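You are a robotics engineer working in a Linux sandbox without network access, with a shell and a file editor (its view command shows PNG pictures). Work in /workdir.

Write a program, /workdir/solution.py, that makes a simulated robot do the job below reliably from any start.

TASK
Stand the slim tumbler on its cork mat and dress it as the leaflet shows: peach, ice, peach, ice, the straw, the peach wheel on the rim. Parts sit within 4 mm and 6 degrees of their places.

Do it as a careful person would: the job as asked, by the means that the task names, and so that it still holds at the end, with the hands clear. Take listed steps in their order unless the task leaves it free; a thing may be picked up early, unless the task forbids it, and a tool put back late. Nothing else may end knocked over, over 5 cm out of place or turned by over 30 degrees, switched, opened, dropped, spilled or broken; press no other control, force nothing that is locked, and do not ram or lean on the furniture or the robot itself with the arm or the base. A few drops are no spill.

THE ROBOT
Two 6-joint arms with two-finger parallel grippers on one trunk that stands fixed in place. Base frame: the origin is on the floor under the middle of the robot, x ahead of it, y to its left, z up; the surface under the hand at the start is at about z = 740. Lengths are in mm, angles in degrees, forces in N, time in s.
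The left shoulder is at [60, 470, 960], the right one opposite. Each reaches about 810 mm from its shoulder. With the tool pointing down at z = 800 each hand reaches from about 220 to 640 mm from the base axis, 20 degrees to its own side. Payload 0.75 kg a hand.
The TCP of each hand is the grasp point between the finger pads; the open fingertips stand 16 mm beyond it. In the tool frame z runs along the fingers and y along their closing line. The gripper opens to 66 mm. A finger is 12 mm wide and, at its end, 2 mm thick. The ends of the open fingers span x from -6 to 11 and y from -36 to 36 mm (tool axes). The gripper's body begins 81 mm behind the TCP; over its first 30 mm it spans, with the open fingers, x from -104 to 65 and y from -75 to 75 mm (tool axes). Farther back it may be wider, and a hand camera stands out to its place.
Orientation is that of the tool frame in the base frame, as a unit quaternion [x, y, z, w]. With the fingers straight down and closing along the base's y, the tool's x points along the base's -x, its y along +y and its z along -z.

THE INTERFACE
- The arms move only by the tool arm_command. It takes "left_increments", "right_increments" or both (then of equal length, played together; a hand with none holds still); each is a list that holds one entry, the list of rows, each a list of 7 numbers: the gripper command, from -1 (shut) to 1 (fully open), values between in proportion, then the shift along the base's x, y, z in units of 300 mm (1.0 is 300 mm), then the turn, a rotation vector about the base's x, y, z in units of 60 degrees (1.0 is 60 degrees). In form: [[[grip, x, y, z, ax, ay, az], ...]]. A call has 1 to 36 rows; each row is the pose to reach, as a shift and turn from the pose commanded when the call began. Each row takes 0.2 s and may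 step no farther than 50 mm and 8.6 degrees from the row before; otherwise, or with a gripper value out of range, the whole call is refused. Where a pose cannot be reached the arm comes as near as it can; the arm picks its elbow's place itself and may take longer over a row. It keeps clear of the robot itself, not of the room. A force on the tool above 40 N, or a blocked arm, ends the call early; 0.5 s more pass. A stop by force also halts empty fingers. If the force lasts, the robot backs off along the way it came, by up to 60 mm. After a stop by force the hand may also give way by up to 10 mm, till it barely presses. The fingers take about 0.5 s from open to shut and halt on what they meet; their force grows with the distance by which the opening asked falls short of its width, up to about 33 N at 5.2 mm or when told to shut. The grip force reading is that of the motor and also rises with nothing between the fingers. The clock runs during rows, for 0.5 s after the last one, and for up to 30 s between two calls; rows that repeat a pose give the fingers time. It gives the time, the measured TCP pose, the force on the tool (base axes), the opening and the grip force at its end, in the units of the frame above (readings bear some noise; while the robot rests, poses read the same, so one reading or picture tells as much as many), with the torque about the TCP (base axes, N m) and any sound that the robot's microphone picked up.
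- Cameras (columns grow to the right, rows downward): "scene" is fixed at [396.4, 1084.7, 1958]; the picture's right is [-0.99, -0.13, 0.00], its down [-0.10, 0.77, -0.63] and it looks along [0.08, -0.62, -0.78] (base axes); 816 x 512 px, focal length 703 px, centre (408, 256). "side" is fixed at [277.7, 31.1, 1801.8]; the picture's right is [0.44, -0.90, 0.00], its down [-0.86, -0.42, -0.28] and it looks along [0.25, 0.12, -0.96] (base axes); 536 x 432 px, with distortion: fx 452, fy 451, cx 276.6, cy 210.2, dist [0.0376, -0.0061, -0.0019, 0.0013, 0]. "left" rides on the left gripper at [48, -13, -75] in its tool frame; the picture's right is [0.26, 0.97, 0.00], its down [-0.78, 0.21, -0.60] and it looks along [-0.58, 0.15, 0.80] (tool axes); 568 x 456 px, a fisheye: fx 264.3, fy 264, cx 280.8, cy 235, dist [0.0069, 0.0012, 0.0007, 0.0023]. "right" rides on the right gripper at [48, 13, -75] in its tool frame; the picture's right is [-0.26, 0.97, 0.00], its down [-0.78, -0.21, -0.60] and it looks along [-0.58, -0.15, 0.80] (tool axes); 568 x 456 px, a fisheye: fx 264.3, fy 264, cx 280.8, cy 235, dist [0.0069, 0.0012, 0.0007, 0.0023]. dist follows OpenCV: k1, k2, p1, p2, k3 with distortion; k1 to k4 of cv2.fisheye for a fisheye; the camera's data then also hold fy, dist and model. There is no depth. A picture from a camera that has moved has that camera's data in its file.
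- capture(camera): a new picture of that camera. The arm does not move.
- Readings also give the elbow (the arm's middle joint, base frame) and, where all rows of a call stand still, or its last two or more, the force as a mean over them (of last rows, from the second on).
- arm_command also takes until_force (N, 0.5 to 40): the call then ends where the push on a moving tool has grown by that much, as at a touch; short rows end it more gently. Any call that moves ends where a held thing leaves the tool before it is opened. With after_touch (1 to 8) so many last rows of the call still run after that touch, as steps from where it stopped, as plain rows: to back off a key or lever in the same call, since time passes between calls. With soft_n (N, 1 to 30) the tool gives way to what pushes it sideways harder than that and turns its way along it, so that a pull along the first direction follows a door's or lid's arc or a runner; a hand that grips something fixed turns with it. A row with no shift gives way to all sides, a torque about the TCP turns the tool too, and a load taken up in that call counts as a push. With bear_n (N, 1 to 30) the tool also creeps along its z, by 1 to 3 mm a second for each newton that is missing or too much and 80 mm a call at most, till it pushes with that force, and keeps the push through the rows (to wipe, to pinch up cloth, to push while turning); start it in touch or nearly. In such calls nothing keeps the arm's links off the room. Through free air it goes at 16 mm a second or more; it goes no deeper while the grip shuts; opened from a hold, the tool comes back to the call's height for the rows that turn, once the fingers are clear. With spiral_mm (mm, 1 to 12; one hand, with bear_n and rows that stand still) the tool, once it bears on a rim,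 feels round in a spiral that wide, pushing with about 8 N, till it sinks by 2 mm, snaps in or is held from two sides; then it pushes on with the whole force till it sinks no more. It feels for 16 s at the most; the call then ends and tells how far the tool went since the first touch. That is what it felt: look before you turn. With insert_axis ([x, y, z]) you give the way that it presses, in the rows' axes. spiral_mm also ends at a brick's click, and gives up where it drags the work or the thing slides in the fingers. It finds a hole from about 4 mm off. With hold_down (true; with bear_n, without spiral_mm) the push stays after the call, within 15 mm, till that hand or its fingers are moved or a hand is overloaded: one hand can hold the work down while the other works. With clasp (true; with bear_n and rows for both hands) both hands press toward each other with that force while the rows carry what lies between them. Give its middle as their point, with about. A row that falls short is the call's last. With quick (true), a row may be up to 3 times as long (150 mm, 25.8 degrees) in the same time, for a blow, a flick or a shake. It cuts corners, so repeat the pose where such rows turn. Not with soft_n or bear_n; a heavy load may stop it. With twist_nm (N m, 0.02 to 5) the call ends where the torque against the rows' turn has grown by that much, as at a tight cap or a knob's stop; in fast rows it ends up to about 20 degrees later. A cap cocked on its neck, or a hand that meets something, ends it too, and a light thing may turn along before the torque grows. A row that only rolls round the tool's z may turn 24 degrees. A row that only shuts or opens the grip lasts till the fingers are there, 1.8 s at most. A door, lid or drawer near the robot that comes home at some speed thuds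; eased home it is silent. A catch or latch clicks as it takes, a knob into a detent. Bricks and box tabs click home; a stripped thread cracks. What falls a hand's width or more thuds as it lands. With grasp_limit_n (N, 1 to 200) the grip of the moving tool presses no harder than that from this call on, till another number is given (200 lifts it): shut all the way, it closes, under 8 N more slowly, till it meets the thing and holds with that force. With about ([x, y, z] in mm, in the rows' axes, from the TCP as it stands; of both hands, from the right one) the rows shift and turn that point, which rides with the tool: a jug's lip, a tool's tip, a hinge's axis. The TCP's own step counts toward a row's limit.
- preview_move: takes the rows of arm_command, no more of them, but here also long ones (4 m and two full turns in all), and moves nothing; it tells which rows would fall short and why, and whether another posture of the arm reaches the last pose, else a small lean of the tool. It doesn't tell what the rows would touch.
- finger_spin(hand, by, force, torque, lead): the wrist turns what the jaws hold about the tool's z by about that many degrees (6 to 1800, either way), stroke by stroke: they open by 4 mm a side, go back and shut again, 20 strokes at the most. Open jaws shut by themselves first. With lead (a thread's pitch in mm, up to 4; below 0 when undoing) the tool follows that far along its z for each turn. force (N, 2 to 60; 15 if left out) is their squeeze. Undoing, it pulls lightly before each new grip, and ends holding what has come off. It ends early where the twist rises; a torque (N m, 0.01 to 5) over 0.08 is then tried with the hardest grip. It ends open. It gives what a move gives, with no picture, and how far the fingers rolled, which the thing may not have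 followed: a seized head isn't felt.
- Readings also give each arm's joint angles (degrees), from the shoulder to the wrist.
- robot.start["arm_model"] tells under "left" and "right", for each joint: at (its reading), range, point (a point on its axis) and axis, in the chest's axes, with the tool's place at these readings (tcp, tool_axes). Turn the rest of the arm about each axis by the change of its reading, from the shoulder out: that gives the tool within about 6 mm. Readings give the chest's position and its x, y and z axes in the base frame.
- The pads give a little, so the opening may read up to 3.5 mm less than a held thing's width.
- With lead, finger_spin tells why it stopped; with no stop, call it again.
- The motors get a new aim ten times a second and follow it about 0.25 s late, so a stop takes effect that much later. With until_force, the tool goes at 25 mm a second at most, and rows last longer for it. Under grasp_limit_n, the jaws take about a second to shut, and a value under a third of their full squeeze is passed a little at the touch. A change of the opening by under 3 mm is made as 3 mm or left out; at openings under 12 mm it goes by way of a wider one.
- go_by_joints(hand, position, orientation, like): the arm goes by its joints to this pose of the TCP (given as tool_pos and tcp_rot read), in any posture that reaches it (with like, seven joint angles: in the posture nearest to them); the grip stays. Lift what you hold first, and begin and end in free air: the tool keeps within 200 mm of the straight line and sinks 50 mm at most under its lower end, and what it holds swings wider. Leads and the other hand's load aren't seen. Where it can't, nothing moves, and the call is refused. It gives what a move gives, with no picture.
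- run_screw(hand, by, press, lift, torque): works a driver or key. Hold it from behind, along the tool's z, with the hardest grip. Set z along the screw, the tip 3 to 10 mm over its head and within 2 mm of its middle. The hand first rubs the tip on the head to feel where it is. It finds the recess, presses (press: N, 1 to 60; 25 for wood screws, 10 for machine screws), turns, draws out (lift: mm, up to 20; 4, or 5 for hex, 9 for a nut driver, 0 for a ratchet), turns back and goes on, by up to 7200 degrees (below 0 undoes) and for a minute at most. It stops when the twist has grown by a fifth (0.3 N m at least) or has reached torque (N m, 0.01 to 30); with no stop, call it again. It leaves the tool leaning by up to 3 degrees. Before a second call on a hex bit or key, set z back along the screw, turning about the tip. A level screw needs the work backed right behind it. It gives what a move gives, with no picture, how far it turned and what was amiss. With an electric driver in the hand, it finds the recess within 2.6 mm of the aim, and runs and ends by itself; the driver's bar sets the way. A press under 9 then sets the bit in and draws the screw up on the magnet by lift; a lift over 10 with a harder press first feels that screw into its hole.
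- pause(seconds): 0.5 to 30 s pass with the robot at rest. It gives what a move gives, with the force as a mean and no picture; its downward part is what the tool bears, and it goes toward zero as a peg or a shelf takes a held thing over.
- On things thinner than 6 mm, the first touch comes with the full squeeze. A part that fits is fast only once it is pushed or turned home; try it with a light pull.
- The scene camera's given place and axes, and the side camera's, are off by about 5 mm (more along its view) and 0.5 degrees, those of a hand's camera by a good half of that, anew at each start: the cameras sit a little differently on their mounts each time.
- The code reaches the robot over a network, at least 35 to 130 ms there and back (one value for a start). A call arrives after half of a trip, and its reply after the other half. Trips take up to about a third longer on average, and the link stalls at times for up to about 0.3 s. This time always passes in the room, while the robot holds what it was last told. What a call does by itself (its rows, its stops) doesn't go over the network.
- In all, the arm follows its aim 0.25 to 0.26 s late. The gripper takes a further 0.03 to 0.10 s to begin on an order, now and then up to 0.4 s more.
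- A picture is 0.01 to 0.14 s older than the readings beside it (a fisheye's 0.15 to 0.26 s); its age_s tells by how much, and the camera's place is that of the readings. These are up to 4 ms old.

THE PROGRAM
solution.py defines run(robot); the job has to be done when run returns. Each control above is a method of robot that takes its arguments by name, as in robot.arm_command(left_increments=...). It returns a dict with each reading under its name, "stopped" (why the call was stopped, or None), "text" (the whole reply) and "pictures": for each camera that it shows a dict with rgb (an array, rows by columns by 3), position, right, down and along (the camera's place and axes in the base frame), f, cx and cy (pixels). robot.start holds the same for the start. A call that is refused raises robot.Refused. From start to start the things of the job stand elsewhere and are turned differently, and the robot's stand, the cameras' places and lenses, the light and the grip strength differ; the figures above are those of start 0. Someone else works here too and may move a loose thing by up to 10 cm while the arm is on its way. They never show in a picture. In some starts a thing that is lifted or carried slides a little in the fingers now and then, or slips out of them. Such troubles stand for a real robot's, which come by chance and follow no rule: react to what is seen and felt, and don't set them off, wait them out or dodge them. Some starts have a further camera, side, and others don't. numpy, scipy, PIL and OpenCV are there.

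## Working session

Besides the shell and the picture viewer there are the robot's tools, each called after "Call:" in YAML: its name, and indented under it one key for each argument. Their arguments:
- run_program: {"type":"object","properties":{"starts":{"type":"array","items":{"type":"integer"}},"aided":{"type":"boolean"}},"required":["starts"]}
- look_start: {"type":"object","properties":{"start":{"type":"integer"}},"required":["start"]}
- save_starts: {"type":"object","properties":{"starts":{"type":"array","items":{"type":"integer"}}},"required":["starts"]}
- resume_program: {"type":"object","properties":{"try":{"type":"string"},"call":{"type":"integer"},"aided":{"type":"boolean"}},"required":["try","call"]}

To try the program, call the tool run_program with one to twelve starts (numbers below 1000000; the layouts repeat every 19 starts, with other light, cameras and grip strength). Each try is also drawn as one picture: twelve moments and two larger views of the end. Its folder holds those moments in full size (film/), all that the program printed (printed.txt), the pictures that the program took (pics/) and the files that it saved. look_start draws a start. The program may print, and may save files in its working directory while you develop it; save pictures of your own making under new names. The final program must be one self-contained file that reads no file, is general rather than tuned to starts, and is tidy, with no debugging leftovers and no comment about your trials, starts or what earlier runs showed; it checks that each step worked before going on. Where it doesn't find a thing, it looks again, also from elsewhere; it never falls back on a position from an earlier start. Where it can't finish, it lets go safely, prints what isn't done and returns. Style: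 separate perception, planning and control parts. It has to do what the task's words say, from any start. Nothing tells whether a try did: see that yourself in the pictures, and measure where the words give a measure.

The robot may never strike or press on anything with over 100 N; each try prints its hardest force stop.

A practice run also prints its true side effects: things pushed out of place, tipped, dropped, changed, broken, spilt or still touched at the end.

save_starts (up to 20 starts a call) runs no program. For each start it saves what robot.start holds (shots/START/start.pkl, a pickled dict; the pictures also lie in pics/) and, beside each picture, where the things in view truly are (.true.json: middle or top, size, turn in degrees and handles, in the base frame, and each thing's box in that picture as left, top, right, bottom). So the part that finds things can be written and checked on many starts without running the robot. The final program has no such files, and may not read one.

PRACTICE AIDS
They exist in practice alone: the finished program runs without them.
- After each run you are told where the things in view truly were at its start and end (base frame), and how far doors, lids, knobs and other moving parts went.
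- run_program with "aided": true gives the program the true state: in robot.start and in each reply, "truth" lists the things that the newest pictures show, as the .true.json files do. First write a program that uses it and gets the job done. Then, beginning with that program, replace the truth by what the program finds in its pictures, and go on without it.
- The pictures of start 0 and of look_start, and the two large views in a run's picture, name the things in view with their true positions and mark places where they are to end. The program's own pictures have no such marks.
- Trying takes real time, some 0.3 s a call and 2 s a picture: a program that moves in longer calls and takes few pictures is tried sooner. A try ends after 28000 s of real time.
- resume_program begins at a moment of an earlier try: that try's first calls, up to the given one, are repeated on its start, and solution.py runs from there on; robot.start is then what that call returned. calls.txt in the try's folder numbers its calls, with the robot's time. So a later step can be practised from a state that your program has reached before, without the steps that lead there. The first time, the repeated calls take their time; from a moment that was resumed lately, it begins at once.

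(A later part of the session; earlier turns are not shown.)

```bash
cd /workdir; cat src/p1_geometry.py src/p3_eyes.py src/p4_planning.py
```

```text
"""Dresses the peach drink glass: tumbler on its mat, peach, ice, peach, ice, straw, wheel.

Perception fits the outlines of the things to the pictures. One Kalman filter holds their
poses together with the errors of the cameras and of the arms' readings. Planning picks
hand poses that are in reach and clear of the things. Control drives the soft arms to
such poses. The job runs the steps, checks each one and repeats what went wrong.

Lengths are in mm and angles in degrees. A pose is a 4x4 matrix. A twist is a small shift
and a small turn about the pose's own origin.
"""
import itertools
from collections import defaultdict
from contextlib import suppress
from dataclasses import dataclass, replace
from functools import lru_cache, partial

import cv2
import numpy as np
from scipy.ndimage import map_coordinates
from scipy.spatial.transform import Rotation

# ======================================================================================
# Geometry
# ======================================================================================

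TABLE = 740.0
UP = np.array([0.0, 0.0, 1.0])
SIDES = ("left", "right")


def unit(v):
    v = np.asarray(v, float)
    return v / np.maximum(np.linalg.norm(v, axis=-1, keepdims=True), 1e-12)


def length(v):
    return float(np.linalg.norm(v))


def wrapped(angle, period=360.0):
    return (angle + period / 2) % period - period / 2


def bearing(v):
    return float(np.degrees(np.arctan2(v[1], v[0])))


def direction(heading):
    return np.array([np.cos(np.radians(heading)), np.sin(np.radians(heading)), 0.0])


def angle_between(a, b):
    return float(np.degrees(np.arccos(np.clip(unit(a) @ unit(b), -1, 1))))


def turn(vector):
    return cv2.Rodrigues(np.radians(np.asarray(vector, float)))[0]


def turn_onto(a, b):
    """The smallest rotation that brings direction a onto direction b."""
    return turn(unit(np.cross(a, b)) * angle_between(a, b))


def from_axes(axes):
    u, _, vt = np.linalg.svd(np.array(axes, float).T)
    return u @ vt


def pose(position=(0, 0, 0), rotation=np.eye(3)):
    T = np.eye(4)
    T[:3, :3], T[:3, 3] = rotation, position
    return T


def inverse(T):
    return pose(-T[:3, :3].T @ T[:3, 3], T[:3, :3].T)


def placed(T, points):
    return np.asarray(points, float) @ T[:3, :3].T + T[:3, 3]


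def shifted(T, shift):
    return pose(T[:3, 3] + shift, T[:3, :3])


def swung(T, pivot, vector):
    R = turn(vector)
    return pose(pivot - R @ pivot, R) @ T


def nudged(T, twist):
    return pose(T[:3, 3] + twist[:3], turn(twist[3:]) @ T[:3, :3])


def twist_between(A, B):
    spin = Rotation.from_matrix(B[:3, :3] @ A[:3, :3].T).as_rotvec(degrees=True)
    return np.r_[B[:3, 3] - A[:3, 3], spin]


def twists_at(offset, twists):
    """Twists (as columns) of a rigid body, told about a point that lies offset away."""
    swing = np.cross(np.radians(twists[3:].T), offset).T
    return np.vstack([twists[:3] + swing, twists[3:]])


def ring(radius, z, count=48):
    return np.array([radius * direction(a) + z * UP for a in np.arange(count) * 360 / count])


def rounded_rectangle(a, b, radius, z):
    corners = [(1, 1), (-1, 1), (-1, -1), (1, -1)]
    return np.array([[sx * (a / 2 - radius), sy * (b / 2 - radius), z] + radius * direction(90 * k + s)
                     for k, (sx, sy) in enumerate(corners) for s in np.linspace(0, 90, 5)])


def rounded_cube(side, radius):
    layers = []
    for sign, slope in itertools.product((-1, 1), np.radians([0, 30, 60, 90])):
        inset = radius * (1 - np.cos(slope))
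        z = sign * (side / 2 - radius * (1 - np.sin(slope)))
        layers.append(rounded_rectangle(side - 2 * inset, side - 2 * inset, radius - inset, z))
    return np.vstack(layers)


class Kinematics:
    """One arm's six joints, from the model that the robot gives."""
    JOINTS = [0, 1, 3, 4, 5, 6]

    def __init__(self, start, side):
        model, chest = start["arm_model"][side], np.array(start["chest position"])
        self.rest = np.array(model["at"])[self.JOINTS]
        self.limits = np.array(model["range"])[self.JOINTS]
        self.points = np.array(model["point"])[self.JOINTS] + chest
        self.axes = unit(np.array(model["axis"])[self.JOINTS])
        self.rest_pose = pose(np.array(model["tcp"]) + chest, from_axes(model["tool_axes"]))
        self.shoulder = self.points[1]

    def forward(self, joints):
        """The tool's pose, its twist per degree of each joint, and the joints' places."""
        T, axes, points = np.eye(4), [], []
        for axis, point, angle in zip(self.axes, self.points, joints - self.rest):
            axes.append(T[:3, :3] @ axis)
            points.append(placed(T, point))
            R = turn(axis * angle)
            T = T @ pose(point - R @ point, R)
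        T, axes, points = T @ self.rest_pose, np.array(axes), np.array(points)
        return T, np.vstack([np.radians(np.cross(axes, T[:3, 3] - points)).T, axes.T]), points

    def solve(self, goal, joints):
        """The joints nearest to the given ones that bring the tool to the goal."""
        joints = np.array(joints, float)
        for _ in range(40):
            T, J, _ = self.forward(joints)
            step = np.linalg.solve(J.T @ J + 1e-4 * np.eye(6), J.T @ twist_between(T, goal))
            joints += step * min(1.0, 15 / max(abs(step).max(), 1e-9))
            if abs(step).max() < 1e-3:
                break
        return joints

class Eyes:
    """Takes pictures and keeps the world up to date with them."""
    SURE = 0.42     # the least score of a find

    def __init__(self, robot, world):
        self.robot, self.world = robot, world
        self.picture, self.calibrated = None, set()
        self.last_inside, self.stripes = None, None

    def capture(self, camera):
        data = self.robot.capture(camera=camera)["pictures"][camera]
        self.picture = self.world.develop(camera, data)
        if camera in SIDES and camera not in self.calibrated and self.world.calibrate_mount(self.picture):
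            self.calibrated.add(camera)
        return self.picture

    def look(self, camera, picture=None):
        """Measures the known things in a new picture, the large ones first. Returns which of them it shows."""
        self.picture = picture or self.capture(camera)
        things = [thing for thing in self.world.known()
                  if thing.kind is not ICE or length(self.world.place(thing) - self.picture.eye) < 300]
        seen = defaultdict(lambda: None, self.world.observe(self.picture, things))
        straw = self.world.things["straw"]
        if straw.holder is not None and camera in SIDES and seen[straw] is not False:
            self.track_straw(straw)
        return seen

    def spot(self, thing, area=WORK_AREA, ground=TABLE):
        """Searches the last picture for a thing and, if it is there, takes it into the world."""
        world, picture, kind = self.world, self.picture, thing.kind
        hidden = world.hidden(picture, thing)
        taken = [world.place(other) for other in world.known() if other.kind.channel == kind.channel]
        for score, T in candidates(picture, kind, ground + kind.height, area, hidden):
            if score > self.SURE and all(length(T[:2, 3] - place[:2]) > 20 for place in taken):
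                ray = T[:3, 3] - picture.eye
                T = shifted(T, ray * (world.ground(T[:3, 3]) + kind.height - T[2, 3]) / ray[2])
                tilt = 1.5 if kind is ICE else 0.3
                world.put(thing, T, [25, 25, 0.5, tilt, tilt, 8 if kind.period else 0])
                if world.measure(picture, thing, search=False):
                    return True
                thing.pose = None
        return False

    def spot_at(self, thing, T, spreads):
        """Searches the last picture for a thing near a pose."""
        self.world.put(thing, T, spreads)
        if not self.world.measure(self.picture, thing):
            thing.pose = None
        return thing.pose is not None

    def spot_in_glass(self, piece, depth):
        """Finds the piece that is new in the last picture, which looks down into the glass.

        Returns its pose from the middle of the rim, or None.
        """
        picture, rim, kind = self.picture, self.world.place(self.world.things["glass"]), piece.kind
        marks = ring(GLASS_BORE, -120, 8)
        if kind is ICE:
            earlier, earlier_rim = self.last_inside
            picture.compare(earlier, rim + marks, earlier_rim + marks)
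            kind = replace(kind, channel="change", level=35)
        hidden = picture.blind | 1 - picture.region(rim + ring(GLASS_BORE - 1, -18), 0)
        score, T = best_turn(picture, kind, rim - depth * UP, [4, 4, 1.5, 6, 6, 8], hidden)
        print("in glass", piece.name, round(score, 2), T is not None and (T[:3, 3] - rim, round(wrapped(bearing(T[:3, 0]), 90))))  # dbg
        if score < 0.12:
            return None
        self.last_inside = picture, rim
        return shifted(T, -rim)

    def spot_straw_in_glass(self, straw):
        """Searches the last picture, which looks down into the glass, for the straw that stands in it."""
        rim, wall = self.world.place(self.world.things["glass"]), GLASS_BORE - STRAW_RADIUS
        ends = [(ring(low, -GLASS_DEPTH, 180), np.roll(ring(high, 0, 180), twist, axis=0))
                for low, high, twist in itertools.product((wall, wall - 3), wall - np.arange(0, 9, 2), range(-45, 46, 2))]
        tips, tops = (rim + np.vstack(points) for points in zip(*ends))
        axes = unit(tops - tips)
        along = STRAW_LENGTH - np.arange(2, 5 * STRIPE_PITCH, 2.0)
        scores = abs(self.picture.stripes(tips, axes, along))
        likely = np.argsort(-scores)[:600]
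        tips, axes = tips[likely], axes[likely]
        across = unit(np.cross(axes, self.picture.eye - tips))
        best = np.argmax(sum(abs(self.picture.stripes(tips + k * across, axes, along)) for k in (-2.5, 0, 2.5)))
        T = pose(tips[best] + STRAW_LENGTH / 2 * axes[best], turn_onto(UP, axes[best]))
        print("straw in glass", round(scores.max(), 2), round(angle_between(axes[best], UP), 1), T[:3, 3] - rim)  # dbg
        if scores.max() > 0.08:
            self.world.put(straw, T, [1.5, 1.5, 0.5, 1, 1, 0])
        return scores.max() > 0.08

    def shows_load(self, thing):
        """Whether the last picture has the held straw or wheel next to the pads."""
        picture, T = self.picture, self.world.where(thing)
        if thing.kind is STRAW:
            along = placed(inverse(thing.pose), PAD)[2] - 10 - np.arange(STRIPE_PITCH)
            print("load", thing.name, round(abs(picture.stripes(T[:3, 3], T[:3, 2], along)), 2))  # dbg
            return abs(picture.stripes(T[:3, 3], T[:3, 2], along)) > 0.08
        region = picture.region(placed(T, thing.kind.shape), 0) > picture.blind
        return region.any() and picture.shown(thing.kind)[region].mean() > 0.3

    def track_straw(self, straw):
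        """Corrects the held straw by its stripes: its lean toward the camera, and its slide in the fingers."""
        world, picture = self.world, self.picture
        tool, T = world.tool(straw.holder), world.where(straw)
        pads = placed(tool, PAD)
        gripped = placed(inverse(T), pads)[2]
        along = np.arange(STRAW_LENGTH / 2 - 10, 6 - STRAW_LENGTH / 2, -0.5)
        points = placed(T, along[:, None] * UP)
        sunk = world.inside("glass", points)
        clear = (nearest(picture.blind, picture.pixels(points)) == 0) & (abs(along - gripped) > 5) & ~sunk
        if sunk.any():
            off = (placed(T, -STRAW_LENGTH / 2 * UP) - world.place(world.things["glass"])) * [1, 1, 0]
            beyond_wall = max(length(off) - (GLASS_BORE - STRAW_RADIUS), 0)
            T = swung(T, pads, np.degrees(beyond_wall / (gripped + STRAW_LENGTH / 2)) * np.cross(UP, unit(off)))
        elif picture.camera == "left" and clear.sum() > 150:
            axis = unit(np.cross(picture.eye - pads, T[:3, 2]))
            T = max((swung(T, pads, angle * axis) for angle in np.arange(-6, 6, 0.1)),
                    key=lambda T: abs(picture.stripes(T[:3, 3], T[:3, 2], along[clear])))
        below = along[clear & (along < gripped)][:76]
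        if picture.camera == straw.holder and len(below) > 30:
            stripes = picture.stripes(T[:3, 3], T[:3, 2], below)
            self.stripes = self.stripes or stripes
            likely = 3.5 if sunk.any() else -3.5
            slid = np.angle(stripes / self.stripes) * STRIPE_PITCH / (2 * np.pi)
            T = T @ pose((likely + wrapped(slid - likely, STRIPE_PITCH)) * UP)
        straw.pose = inverse(tool) @ T
# ======================================================================================
# Planning
# ======================================================================================

FULL_WIDTH = 66.0


class Trouble(Exception):
    """A step did not work out."""


def hand_at(point, heading, lean, bank=0.0):
    """The pose with the pads at the point and the fingers leaning along the heading. Unbanked, they close level."""
    ahead, c, s = direction(heading), np.cos(np.radians(lean)), np.sin(np.radians(lean))
    x, z = -c * ahead - s * UP, s * ahead - c * UP
    R = turn(bank * ahead) @ np.array([x, np.cross(z, x), z]).T
    return pose(point - R @ PAD, R)


def holding(held, T, heading=None):
    """The hand's pose that brings its load to pose T. A round load is turned to give the hand this heading."""
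    if heading is not None:
        T = T @ pose(rotation=turn((heading - heading_of(inverse(held))) * UP))
    return T @ inverse(held)


def centred(held, kind):
    """A thing's pose in the tool frame once the pads have closed on it."""
    if kind is STRAW:
        held = pose(PAD, turn_onto(held[:3, 2], held[:3, 2] * [1, 0, 1])) @ shifted(held, -PAD)
    if kind.period:
        face = max(np.vstack([held[:3, :3].T, -held[:3, :3].T]), key=lambda normal: normal[1])
        held = pose(held[:3, 3], turn_onto(face, [0, 1, 0]) @ held[:3, :3])
    return shifted(held, [0, -held[1, 3], 0])


def heading_of(T):
    return bearing(T[:3, 1]) - 90


def widest_gap(obstacles):
    """The side of the glass on which the straw has most room. Obstacles are (points, how far they give way)."""
    hulls = [(cv2.convexHull(points[:, :2].astype(np.float32)), give) for points, give in obstacles]
    sides = np.arange(0, 360, 4.0)
    rooms = np.array([[give - cv2.pointPolygonTest(hull, (GLASS_BORE - STRAW_RADIUS) * direction(side)[:2], True)
                       for hull, give in hulls] for side in sides]) - STRAW_RADIUS
    risks = sum(np.roll(np.exp(-rooms / 1.5).sum(1), k) for k in range(-2, 3))
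    print("gap", sides[np.argmin(risks)], rooms[np.argmin(risks)])  # dbg
    return float(sides[np.argmin(risks)])


@lru_cache(maxsize=64)
def hand_boxes(width):
    """Boxes round the gripper in the tool frame, as pairs of corners."""
    boxes = [((-108, -25, -150), (-30, 25, -80)), ((-42, -75, -140), (42, 75, -80)),
             ((35, -28, -110), (66, 28, -62)), ((-38, -38, -240), (38, 38, -140))]
    cuts = np.array([[z, *xs, ys[1]] for z, xs, ys in FINGER_CUTS[::-1]])
    levels = (16.4, 12, 8, 3, -3, -9, -15, -22, -30, -40, -52, -82)
    for z1, z0 in zip(levels, levels[1:]):
        x0, x1, thick = (np.interp(z0, cuts[:, 0], column) for column in cuts.T[1:])
        boxes += [((x0, width / 2, z0), (x1, width / 2 + thick, z1)),
                  ((x0, -width / 2 - thick, z0), (x1, -width / 2, z1))]
    return np.array(boxes, float)


def box_points(boxes, spacing):
    return np.vstack([np.stack(np.meshgrid(*(np.linspace(a, b, 2 + int((b - a) / spacing)) for a, b in zip(*box))),
                               -1).reshape(-1, 3) for box in boxes])


def distance_to_boxes(points, boxes):
    outside = np.maximum(boxes[:, 0] - points[:, None], points[:, None] - boxes[:, 1])
    return float(np.sqrt((np.maximum(outside, 0) ** 2).sum(-1).min()))


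class Planner:
    """Picks poses and routes for one arm."""
    LONGEST_REACH = 594.0   # from shoulder to wrist

    def __init__(self, world, side):
        self.world, self.side = world, side
        self.model = world.arms[side]
        self.kinematics = self.model.kinematics

    def outward(self, point):
        return bearing(point - self.kinematics.shoulder)

    def wrist(self, T):
        """The wrist's place as seen from the shoulder."""
        return placed(T, [0, 0, -200]) - self.kinematics.shoulder

    def within_reach(self, T):
        """The pose, drawn in toward the shoulder as far as is needed."""
        wrist = self.wrist(T)
        excess = length(wrist[:2]) - np.sqrt((self.LONGEST_REACH - 3) ** 2 - wrist[2] ** 2)
        return shifted(T, -max(excess, 0) * direction(bearing(wrist)))

    def view(self, point, height, lean=15.0, swing=0.0):
        """A pose from which the hand's camera sees a point well."""
        heading = self.outward(point) + swing
        ahead = (height + 70) * np.tan(np.radians(lean + 8)) - 65
        return self.within_reach(hand_at(point + height * UP - ahead * direction(heading), heading, lean))

    def view_down(self, point):
        """A pose with the hand's camera at the point, from where it sees what is right below."""
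        mount = self.world.cameras[self.side].pose[:3, 3]
        spin = pose(rotation=turn(-90 * UP))
        options = [(lean / 5, pose(point - T[:3, :3] @ mount, T[:3, :3]))
                   for lean in range(15, 45, 5) for T in [hand_at(point, self.outward(point), lean) @ spin]]
        return self.choose(options, FULL_WIDTH, rise=0.0)

    def present(self):
        return self.kinematics.solve(self.world.tool(self.side), self.model.true_joints())

    def posture(self, T):
        """The joints for a pose, with the elbow up and the wrist bent the usual way."""
        joints = self.kinematics.solve(T, [-bearing(self.wrist(T)), 30, 70, 0, 60, 0])
        if joints[4] < 0:
            joints[3:] = joints[3] + 180, -joints[4], joints[5] + 180
        return wrapped(joints)

    def strain(self, T):
        """How awkward a pose is for the arm; infinite if it is out of reach."""
        reach = length(self.wrist(T))
        if reach > self.LONGEST_REACH:
            return np.inf
        joints, limits = self.posture(T), self.kinematics.limits
        miss = length(twist_between(self.kinematics.forward(joints)[0], T))
        if miss > 0.5 or joints[4] < 12 or (joints < limits[:, 0] + 8).any() or (joints > limits[:, 1] - 8).any():
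            return np.inf
        return max(reach - 555, 0) / 4 + max(30 - joints[4], 0) / 2 + max(abs(joints[5]) - 60, 0) / 30

    def clearance(self, T, width, ignore=()):
        """The least gap that the hand and its load leave to the things and the table."""
        boxes, to_tool = hand_boxes(width), inverse(T)
        gaps = [placed(T, box_points(boxes, 1e3))[:, 2].min() - TABLE]
        loads = [placed(T @ thing.pose, thing.kind.bulk) for thing in self.world.known() if thing.holder == self.side]
        for thing in self.world.known():
            if thing not in ignore and thing.holder != self.side:
                at, bulk = self.world.where(thing), thing.kind.bulk
                gaps.append(distance_to_boxes(placed(to_tool @ at, bulk), boxes))
                bounds = np.array([[bulk.min(0), bulk.max(0)]])
                gaps += [distance_to_boxes(placed(inverse(at), load), bounds) for load in loads]
        for other in self.world.arms.values():
            at = self.world.tool(other.side)
            if other is not self.model and length(at[:3, 3] - T[:3, 3]) < 350:
                gaps.append(distance_to_boxes(placed(to_tool @ at, box_points(hand_boxes(other.width), 25)), boxes))
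        return min(gaps)

    def choose(self, options, width, ignore=(), rise=60.0):
        """The best of (cost, pose, ...) options that the hand can come down to from above."""
        best, best_cost = None, np.inf
        for option in sorted(options, key=lambda option: option[0]):
            cost, T = option[:2]
            if cost >= best_cost:
                break
            cost += max(self.strain(T), self.strain(shifted(T, rise * UP)))
            if cost < best_cost:
                gap = min(self.clearance(shifted(T, dz * UP), width, ignore) for dz in (0, rise / 2, rise))
                cost += np.inf if gap < 2 else 2 * max(12 - gap, 0)
                if cost < best_cost:
                    best, best_cost = option, cost
        if best is None:
            raise Trouble("no pose is in reach and clear")
        return best[1:] if len(best) > 2 else best[1]

    def line(self, joints, goal, step=26.0):
        """Joint steps that take the tool straight to the goal."""
        start = self.kinematics.forward(joints)[0]
        way = twist_between(start, goal)
        count = int(np.ceil(max(length(way[:3]) / step, length(way[3:]) / min(5.5, step / 2), 1)))
        path = []
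        for k in range(1, count + 1):
            joints = self.kinematics.solve(nudged(start, way * k / count), joints)
            path.append(joints)
        return path

    def sweep(self, joints, goal, step=26.0):
        """Even joint steps to the goal."""
        way = self.posture(goal) - joints
        speeds = np.array([self.kinematics.forward(joints + f * way)[1] @ way for f in np.linspace(0, 1, 7)])
        count = int(np.ceil(max(np.linalg.norm(speeds[:, :3], axis=1).max() / step,
                                np.linalg.norm(speeds[:, 3:], axis=1).max() / 5.5, abs(way).max() / 9, 1)))
        return [joints + way * k / count for k in range(1, count + 1)]

    def route(self, goal, width, level=False, step=26.0, gap=14.0, ignore=()):
        """Up, across and down to the goal, as low as is clear. With level, a load stays upright."""
        joints, here = self.present(), self.world.tool(self.side)
        ends = min(self.clearance(here, width, ignore), self.clearance(goal, width, ignore))
        for height in max(here[2, 3], goal[2, 3]) + np.arange(0, 260, 15):
            first, second = (self.within_reach(shifted(T, (height - T[2, 3]) * UP)) for T in (here, goal))
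            up = self.line(joints, first, step) if height > here[2, 3] + 1 else []
            across = (self.line if level else self.sweep)(up[-1] if up else joints, second, step)
            wanted = gap if height > max(here[2, 3], goal[2, 3]) else min(gap, max(ends - 1, 8))
            if all(self.clearance(self.kinematics.forward(q)[0], width, ignore) >= wanted for q in across):
                return up + across + (self.line(across[-1], goal, step) if height > goal[2, 3] + 1 else [])
        raise Trouble("no clear route")
```

```bash
cd /workdir; sed -n 1,300p src/p2_perception.py
```

```text
# ======================================================================================
# The things
# ======================================================================================

GLASS_RADIUS, GLASS_BORE, GLASS_HEIGHT, GLASS_DEPTH = 29.0, 26.0, 160.0, 146.0
MAT_RECESS = 6.0
STRAW_RADIUS, STRAW_LENGTH = 3.0, 190.0
STRIPE_RADIUS, STRIPE_PITCH = 2.5, 19.0     # the straw's stripes, as the pictures show them
WHEEL_RADIUS, WHEEL_THICKNESS, WHEEL_SLIT = 25.0, 10.0, 21.0
PEACH_SIDE, ICE_SIDE = 27.5, 33.0


@dataclass(eq=False)
class Kind:
    """What a thing looks like: a convex shape that stands out in one colour channel."""
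    shape: np.ndarray
    channel: str
    level: float            # the channel's usual step at the outline
    height: float = 0.0     # of its origin over what it stands on
    period: float = 0.0     # the turn about its z after which it looks the same; 0 if round
    radius: float = 0.0     # of the blob that it makes, seen from above
    tall: bool = False      # whether it may hide other things
    share: float = 1.0      # the part of the outline that shows in the channel
    lumps: float = 0.1      # how far the true outline strays from the shape
    bulk: np.ndarray = None     # points all over it, where the shape alone won't do

    def __post_init__(self):
        self.bulk = self.shape if self.bulk is None else self.bulk


MAT = Kind(np.vstack([ring(46.9, -11), ring(48.7, -1.5), ring(47.3, 0)]), "warm", 35, 11, 0, 48)
GLASS = Kind(np.vstack([ring(r, z) for r, z in [(29.6, -18.2), (30, -2.2), (29.4, -0.6), (27.8, 0)]]),
             "pink", 22, GLASS_HEIGHT, 0, 29, True,
             bulk=np.vstack([ring(GLASS_RADIUS, z, 24) for z in np.linspace(-GLASS_HEIGHT, 0, 9)]))
FOOT = Kind(np.vstack([ring(GLASS_RADIUS, z - GLASS_HEIGHT) for z in (0, 35)]), "cool", 35)    # of the glass, against the mat
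BOARD = Kind(np.vstack([rounded_rectangle(169.3, 109.3, 3, z) for z in (-10, 0)]), "warm", 35, 10, 180, 66)
PAN = Kind(np.vstack([rounded_rectangle(142, 91.5, 12, -0.7), rounded_rectangle(120, 70, 11, -12)]),
           "warm", 25, 12, 180, 55)
PAN_FLOOR = rounded_rectangle(120, 70, 10, -10)
STAND = Kind(rounded_cube(50, 1), "warm", 35, 25, 90, 30, True)
PEACH = Kind(rounded_cube(PEACH_SIDE, 2.2), "yellow", 70, 14.4, 90, 17, True)
ICE = Kind(rounded_cube(ICE_SIDE, 6), "rough", 60, 17.5, 90, 19, True, lumps=0.5)
WHEEL = Kind(np.vstack([ring(WHEEL_RADIUS, s * WHEEL_THICKNESS / 2)[:, [0, 2, 1]] for s in (-1, 1)]),
             "yellow", 70, 36, 180, 17, True)
STRAW = Kind(np.vstack([ring(STRIPE_RADIUS, s * STRAW_LENGTH / 2, 12) for s in (-1, 1)]), "pink", 90, 101, 0, 3, True,
             share=0.5, bulk=np.vstack([ring(STRAW_RADIUS, z * STRAW_LENGTH, 4) for z in np.linspace(-0.5, 0.5, 39)]))
STRAW_END = replace(STRAW, shape=np.vstack([ring(STRIPE_RADIUS, STRAW_LENGTH / 2 - z, 12) for z in (0, 65)]))

PAD = np.array([3.0, 0.0, 12.0])    # where the fingers touch what they hold, in the tool frame
# Cuts through a finger in the tool frame: z, then the spans of x and of y beyond half the opening.
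FINGER_CUTS = [(16.35, (-1.94, 7.95), (0.0, 1.7)), (-14, (-12.7, 14.05), (2.9, 14.9)),
               (-36, (-21, 22), (4.5, 27)), (-62, (-30, 31), (3, 44)), (-82, (-30, 31), (3, 44))]


def finger_part(width, sign, part):
    return np.array([[x, sign * (width / 2 + y), z]
                     for z, xs, ys in FINGER_CUTS[part:part + 2] for x in xs for y in ys])


# ======================================================================================
# Perception: pictures
# ======================================================================================

class Picture:
    """One picture with its lens, its colours balanced on the blue table."""
    TABLE_COLOUR = np.array([125.0, 143.0, 163.0], np.float32)
    FISHEYE_FIELD = 63.0

    def __init__(self, camera, data):
        self.camera, self.data = camera, data
        self.fisheye = data.get("model") == "fisheye"
        self.pose = pose(data["position"], from_axes([data["right"], data["down"], data["along"]]))
        self.rgb = cv2.GaussianBlur(np.asarray(data["rgb"], np.float32), (0, 0), 0.6)
        self.blind = np.zeros(self.rgb.shape[:2], np.uint8)
        if self.fisheye:
            self.blind[:] = 1
            centre = (round(data["cx"]), round(data["cy"]))
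            cv2.circle(self.blind, centre, int(data["f"] * np.radians(self.FISHEYE_FIELD)), 0, -1)
        self.blind[:2], self.blind[-2:], self.blind[:, :2], self.blind[:, -2:] = 1, 1, 1, 1
        self.channels = {}

    @property
    def eye(self):
        return self.pose[:3, 3]

    def pixels(self, points):
        x, y, z = np.moveaxis((points - self.eye) @ self.pose[:3, :3], -1, 0)
        k = self.data.get("dist", [0.0] * 5)
        if self.fisheye:
            r = np.hypot(x, y) + 1e-9
            t = np.minimum(np.arctan2(r, z), 1.8)
            scale = t * np.polyval([k[3], k[2], k[1], k[0], 1], t * t) / r
            a, b = x * scale, y * scale
        else:
            a, b = x / np.maximum(z, 1), y / np.maximum(z, 1)
            r2 = np.minimum(a * a + b * b, 2.0)
            scale = np.polyval([k[4], k[1], k[0], 1], r2)
            a, b = (a * scale + 2 * k[2] * a * b + k[3] * (r2 + 2 * a * a),
                    b * scale + 2 * k[3] * a * b + k[2] * (r2 + 2 * b * b))
        f = self.data["f"]
        return np.stack([f * a + self.data["cx"], self.data.get("fy", f) * b + self.data["cy"]], -1)

    def scale_at(self, point):
        """Pixels per mm at this point."""
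        return self.data["f"] / length(point - self.eye)

    def balance(self, gain):
        """Scales the colours to give the table its own. The given gain serves if too little of it shows."""
        grid = np.stack(np.meshgrid(np.arange(380, 760, 8), np.arange(-220, 660, 8), [TABLE]), -1).reshape(-1, 3)
        uv = self.pixels(grid)
        colours = nearest(self.rgb, uv)[nearest(self.blind, uv) == 0]
        colours = colours[colours[:, 2] > max(60, 0.6 * np.median(colours[:, 2]))] if len(colours) else colours
        if len(colours) > 150:
            blueness = colours[:, 2] / (colours[:, 0] + 1)
            gain = self.TABLE_COLOUR / np.median(colours[blueness >= np.quantile(blueness, 0.35)], axis=0)
        self.rgb = self.rgb * gain
        return gain

    def channel(self, name):
        if name not in self.channels:
            r, g, b = np.moveaxis(self.rgb, -1, 0)
            self.channels[name] = {
                "warm": lambda: r - b * self.TABLE_COLOUR[0] / self.TABLE_COLOUR[2],
                "cool": lambda: np.clip(55 - self.channel("warm"), 0, 55),
                "pink": lambda: np.maximum(r - 2 * g + b, 0),
                "yellow": lambda: np.maximum((r + g) / 2 - b, 0),
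                "dark": lambda: np.maximum(160 - self.rgb.max(2), 0),
                "rough": lambda: self.roughness((r + g + b) / 3),
            }[name]()
        return self.channels[name]

    def roughness(self, grey):
        """Patches of texture that stand out from the grain. Clear ice shows in no other way."""
        slope = np.hypot(cv2.Sobel(grey, -1, 1, 0), cv2.Sobel(grey, -1, 0, 1)) / 8
        grain = np.quantile(slope[self.blind == 0], 0.3)
        rough = np.clip(35 * (slope - 3 * grain - 0.5), 0, 90).astype(np.float32)
        return cv2.morphologyEx(rough, cv2.MORPH_CLOSE, cv2.getStructuringElement(cv2.MORPH_ELLIPSE, (9, 9)))

    def compare(self, earlier, points, earlier_points):
        """Adds the channel "change": what differs from an earlier picture, laid over this one at the points."""
        warp = cv2.estimateAffine2D(earlier.pixels(earlier_points), self.pixels(points), method=cv2.LMEDS)[0]
        change = cv2.GaussianBlur(self.rgb - cv2.warpAffine(earlier.rgb, warp, self.rgb.shape[1::-1]), (0, 0), 1.3)
        change = np.minimum(np.linalg.norm(change, axis=2), 60)
        self.channels["change"] = cv2.morphologyEx(change, cv2.MORPH_CLOSE, np.ones((4, 4)))

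    def redness(self, origins, axes, along):
        """How red straws with these origins and axes would be, at these distances along them."""
        origins, axes = np.broadcast_arrays(origins, axes)
        facing = unit(np.cross(axes, np.cross(self.eye - origins, axes)))
        uv = self.pixels((origins + STRAW_RADIUS * facing)[..., None, :] + along[:, None] * axes[..., None, :])
        pink, red = (map_coordinates(image, [uv[..., 1], uv[..., 0]], order=1)
                     for image in (self.channel("pink"), self.rgb[..., 0]))
        return pink / (red + 10)

    def stripes(self, origins, axes, along):
        """The stripes on such straws as complex numbers: their strength and phase."""
        phase = 2 * np.pi * along / STRIPE_PITCH
        waves = np.linalg.pinv(np.c_[np.cos(phase), np.sin(phase), np.ones(len(phase))])
        return self.redness(origins, axes, along) @ (waves[0] + 1j * waves[1])

    def shown(self, kind):
        """How much each pixel looks like a thing of this kind, from 0 to 1."""
        return np.clip(self.channel(kind.channel) / (1.5 * kind.level), 0, 1)

    def cover(self, mask, points, margin):
        """Marks in the mask what the convex hull of the points hides."""
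        outline = Outline(self, points, 6)
        if len(outline.uv) > 2:
            polygon = [np.round(outline.uv).astype(np.int32)]
            cv2.fillPoly(mask, polygon, 1)
            cv2.polylines(mask, polygon, True, 1, 2 * margin + 1)

    def region(self, points, margin):
        mask = np.zeros_like(self.blind)
        self.cover(mask, points, margin)
        return mask


def nearest(image, uv):
    columns = np.clip(np.round(uv[..., 0]).astype(int), 0, image.shape[1] - 1)
    rows = np.clip(np.round(uv[..., 1]).astype(int), 0, image.shape[0] - 1)
    return image[rows, columns]


class Outline:
    """Evenly spaced points on the outline of a convex shape, as a picture would show it."""

    def __init__(self, picture, corners, spacing=3.0):
        self.picture = picture
        rays = unit(corners - picture.eye)
        middle = unit(rays.min(0) + rays.max(0))
        if (rays @ middle).min() < 0.05 or (rays @ picture.pose[:3, 2]).max() < 0.2:
            self.points, self.uv, self.normals = np.zeros((0, 3)), np.zeros((0, 2)), np.zeros((0, 2))
            return
        flat = rays @ turn_onto(UP, middle)
        first = cv2.convexHull((1000 * flat[:, :2] / flat[:, 2:]).astype(np.float32), returnPoints=False).ravel()
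        second = np.roll(first, -1)
        spans = np.linalg.norm(rays[first] - rays[second], axis=1) * picture.data["f"]
        ends = np.r_[0, np.cumsum(spans)]
        count = int(np.clip(ends[-1] / spacing, 24, 240))
        along = (np.arange(count) + 0.5) * ends[-1] / count
        k = np.searchsorted(ends, along) - 1
        a, b = corners[first[k]], corners[second[k]]
        self.points = a + (b - a) * ((along - ends[k]) / spans[k])[:, None]
        self.uv = picture.pixels(self.points)
        tangents = unit(picture.pixels(self.points + 0.05 * unit(b - a)) - self.uv)
        self.normals = tangents[:, ::-1] * [1, -1] * np.sign(picture.pose[:3, 2] @ middle + 1.0)

    def motion(self, origin):
        """How the points move in the picture with a twist of the shape about the origin."""
        slopes = np.stack([self.picture.pixels(self.points + 0.05 * e) - self.uv for e in np.eye(3)], -1) / 0.05
        return np.concatenate([slopes, np.radians(np.cross((self.points - origin)[:, None], slopes))], -1)

    def in_sight(self, hidden):
        return nearest(hidden, self.uv) == 0

    def contrast(self, shown, hidden, shifts, reach):
        """For each set of shifts of the points, the mean step from outside to inside."""
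        uv = self.uv + shifts
        seen = nearest(hidden, uv) == 0
        steps = nearest(shown, uv - reach * self.normals) - nearest(shown, uv + reach * self.normals)
        return (steps * seen).sum(-1) / np.maximum(seen.sum(-1), 0.6 * len(self.uv))

    def edges(self, channel, reach):
        """For each point, how far outward the picture's best edge lies, and its step."""
        offsets = np.arange(-reach - 2, reach + 2.01, 0.5)
        uv = self.uv[:, None] + offsets[:, None] * self.normals[:, None]
        profile = map_coordinates(channel, [uv[..., 1], uv[..., 0]], order=1, mode="nearest")
        steps, offsets = profile[:, :-6] - profile[:, 6:], offsets[3:-3]
        best = np.clip(np.argmax(steps * np.exp(-0.5 * (offsets / reach) ** 2), 1), 1, len(offsets) - 2)
        before, peak, after = (steps[np.arange(len(best)), best + k] for k in (-1, 0, 1))
        fine = np.clip(0.5 * (before - after) / np.minimum(before - 2 * peak + after, -1e-6), -1, 1)
        return offsets[best] + 0.5 * fine, peak


@dataclass
class Match:
    """A shape fitted to a picture. Its unknowns are scaled to a prior spread of one."""
    values: np.ndarray
    covariance: np.ndarray
    visible: float = 0.0    # the part of the outline that is in sight
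    support: float = 0.0    # the part of that which lies on an edge
    contrast: float = 0.0


def coarse_match(picture, kind, T, root, hidden):
    """Tries the poses within the prior, given by its root, on a grid."""
    corners = placed(T, kind.shape)
    outline = Outline(picture, corners, 7)
    seen = outline.in_sight(hidden)
    if not len(seen):
        return np.zeros(6)
    motion = outline.motion(T[:3, 3]) @ root
    used = motion[seen] if seen.mean() > 0.3 else motion
    _, spreads, axes = np.linalg.svd(used.reshape(-1, 6) / np.sqrt(len(used)), full_matrices=False)
    step = max(1.5, np.cbrt(np.prod(np.maximum(7 * spreads[:3], 2)) / 12000))
    ticks = [np.arange(-n, n + 1) * step / max(s, 1e-6) for s in spreads[:3] for n in [int(3.5 * s / step)]]
    grid = np.stack(np.meshgrid(*ticks), -1).reshape(-1, 3)
    grid = grid[(grid ** 2).sum(1) < 3.6 ** 2] @ axes[:3]
    scores = outline.contrast(picture.shown(kind), hidden, np.einsum("pij,gj->gpi", motion, grid), max(2.0, step))
    return grid[np.argmax(scores - 0.006 * (grid ** 2).sum(1))]


def match(picture, kind, T, root, hidden, search=True):
    """Fits the outline of a shape near pose T to the edges in a picture."""
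    values = coarse_match(picture, kind, T, root, hidden) if search else np.zeros(6)
    channel = picture.shown(kind) * 1.5 * kind.level if kind is MAT else picture.channel(kind.channel)
    scale = picture.scale_at(T[:3, 3])
    growth, drift, noise = 0.4 + 0.15 * scale, 0.15 + 0.1 * scale, 0.7 + kind.lumps * scale
    for reach in (6, 4, 3, 2.5, 2.5):
        moved = nudged(T, root @ values)
        outline = Outline(picture, placed(moved, kind.shape))
        seen = outline.in_sight(hidden)
        if seen.sum() < 8:
            return Match(values, np.eye(6))
        offsets, steps = outline.edges(channel, reach)
        good = seen & (steps > 0.3 * kind.level)
        if kind.share < 1:      # stripes don't show where the ends are
            heights = placed(inverse(moved), outline.points)[:, 2]
            good &= (heights > kind.shape[:, 2].min() + 0.01) & (heights < kind.shape[:, 2].max() - 0.01)
        rows = np.einsum("pi,pij->pj", outline.normals, outline.motion(moved[:3, 3])) @ root
        A = np.c_[rows, np.full(len(rows), growth), drift * outline.normals][good]
        wanted = (offsets + rows @ values)[good]
        unknowns = np.r_[values, 0, 0, 0]
        for softness in (reach, reach / 2, 1.0):
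            weights = 1 / (1 + ((wanted - A @ unknowns) / (softness * noise)) ** 2) / noise ** 2
            covariance = np.linalg.inv((A.T * weights) @ A + np.eye(9))
            unknowns = covariance @ (A.T * weights) @ wanted
        values = unknowns[:6]
    support = (abs(wanted - A @ unknowns) < 1.5 * noise).sum() / seen.sum() / kind.share
    contrast = outline.contrast(picture.shown(kind), hidden, 0.0, 2.0) / kind.share
    return Match(values, covariance[:6, :6], seen.mean(), support, float(contrast))


# ======================================================================================
# Perception: the estimate of the world
# ======================================================================================

class Body:
    """A camera or a thing. Its pose is in the base frame, or in the tool frame of its holder."""
```

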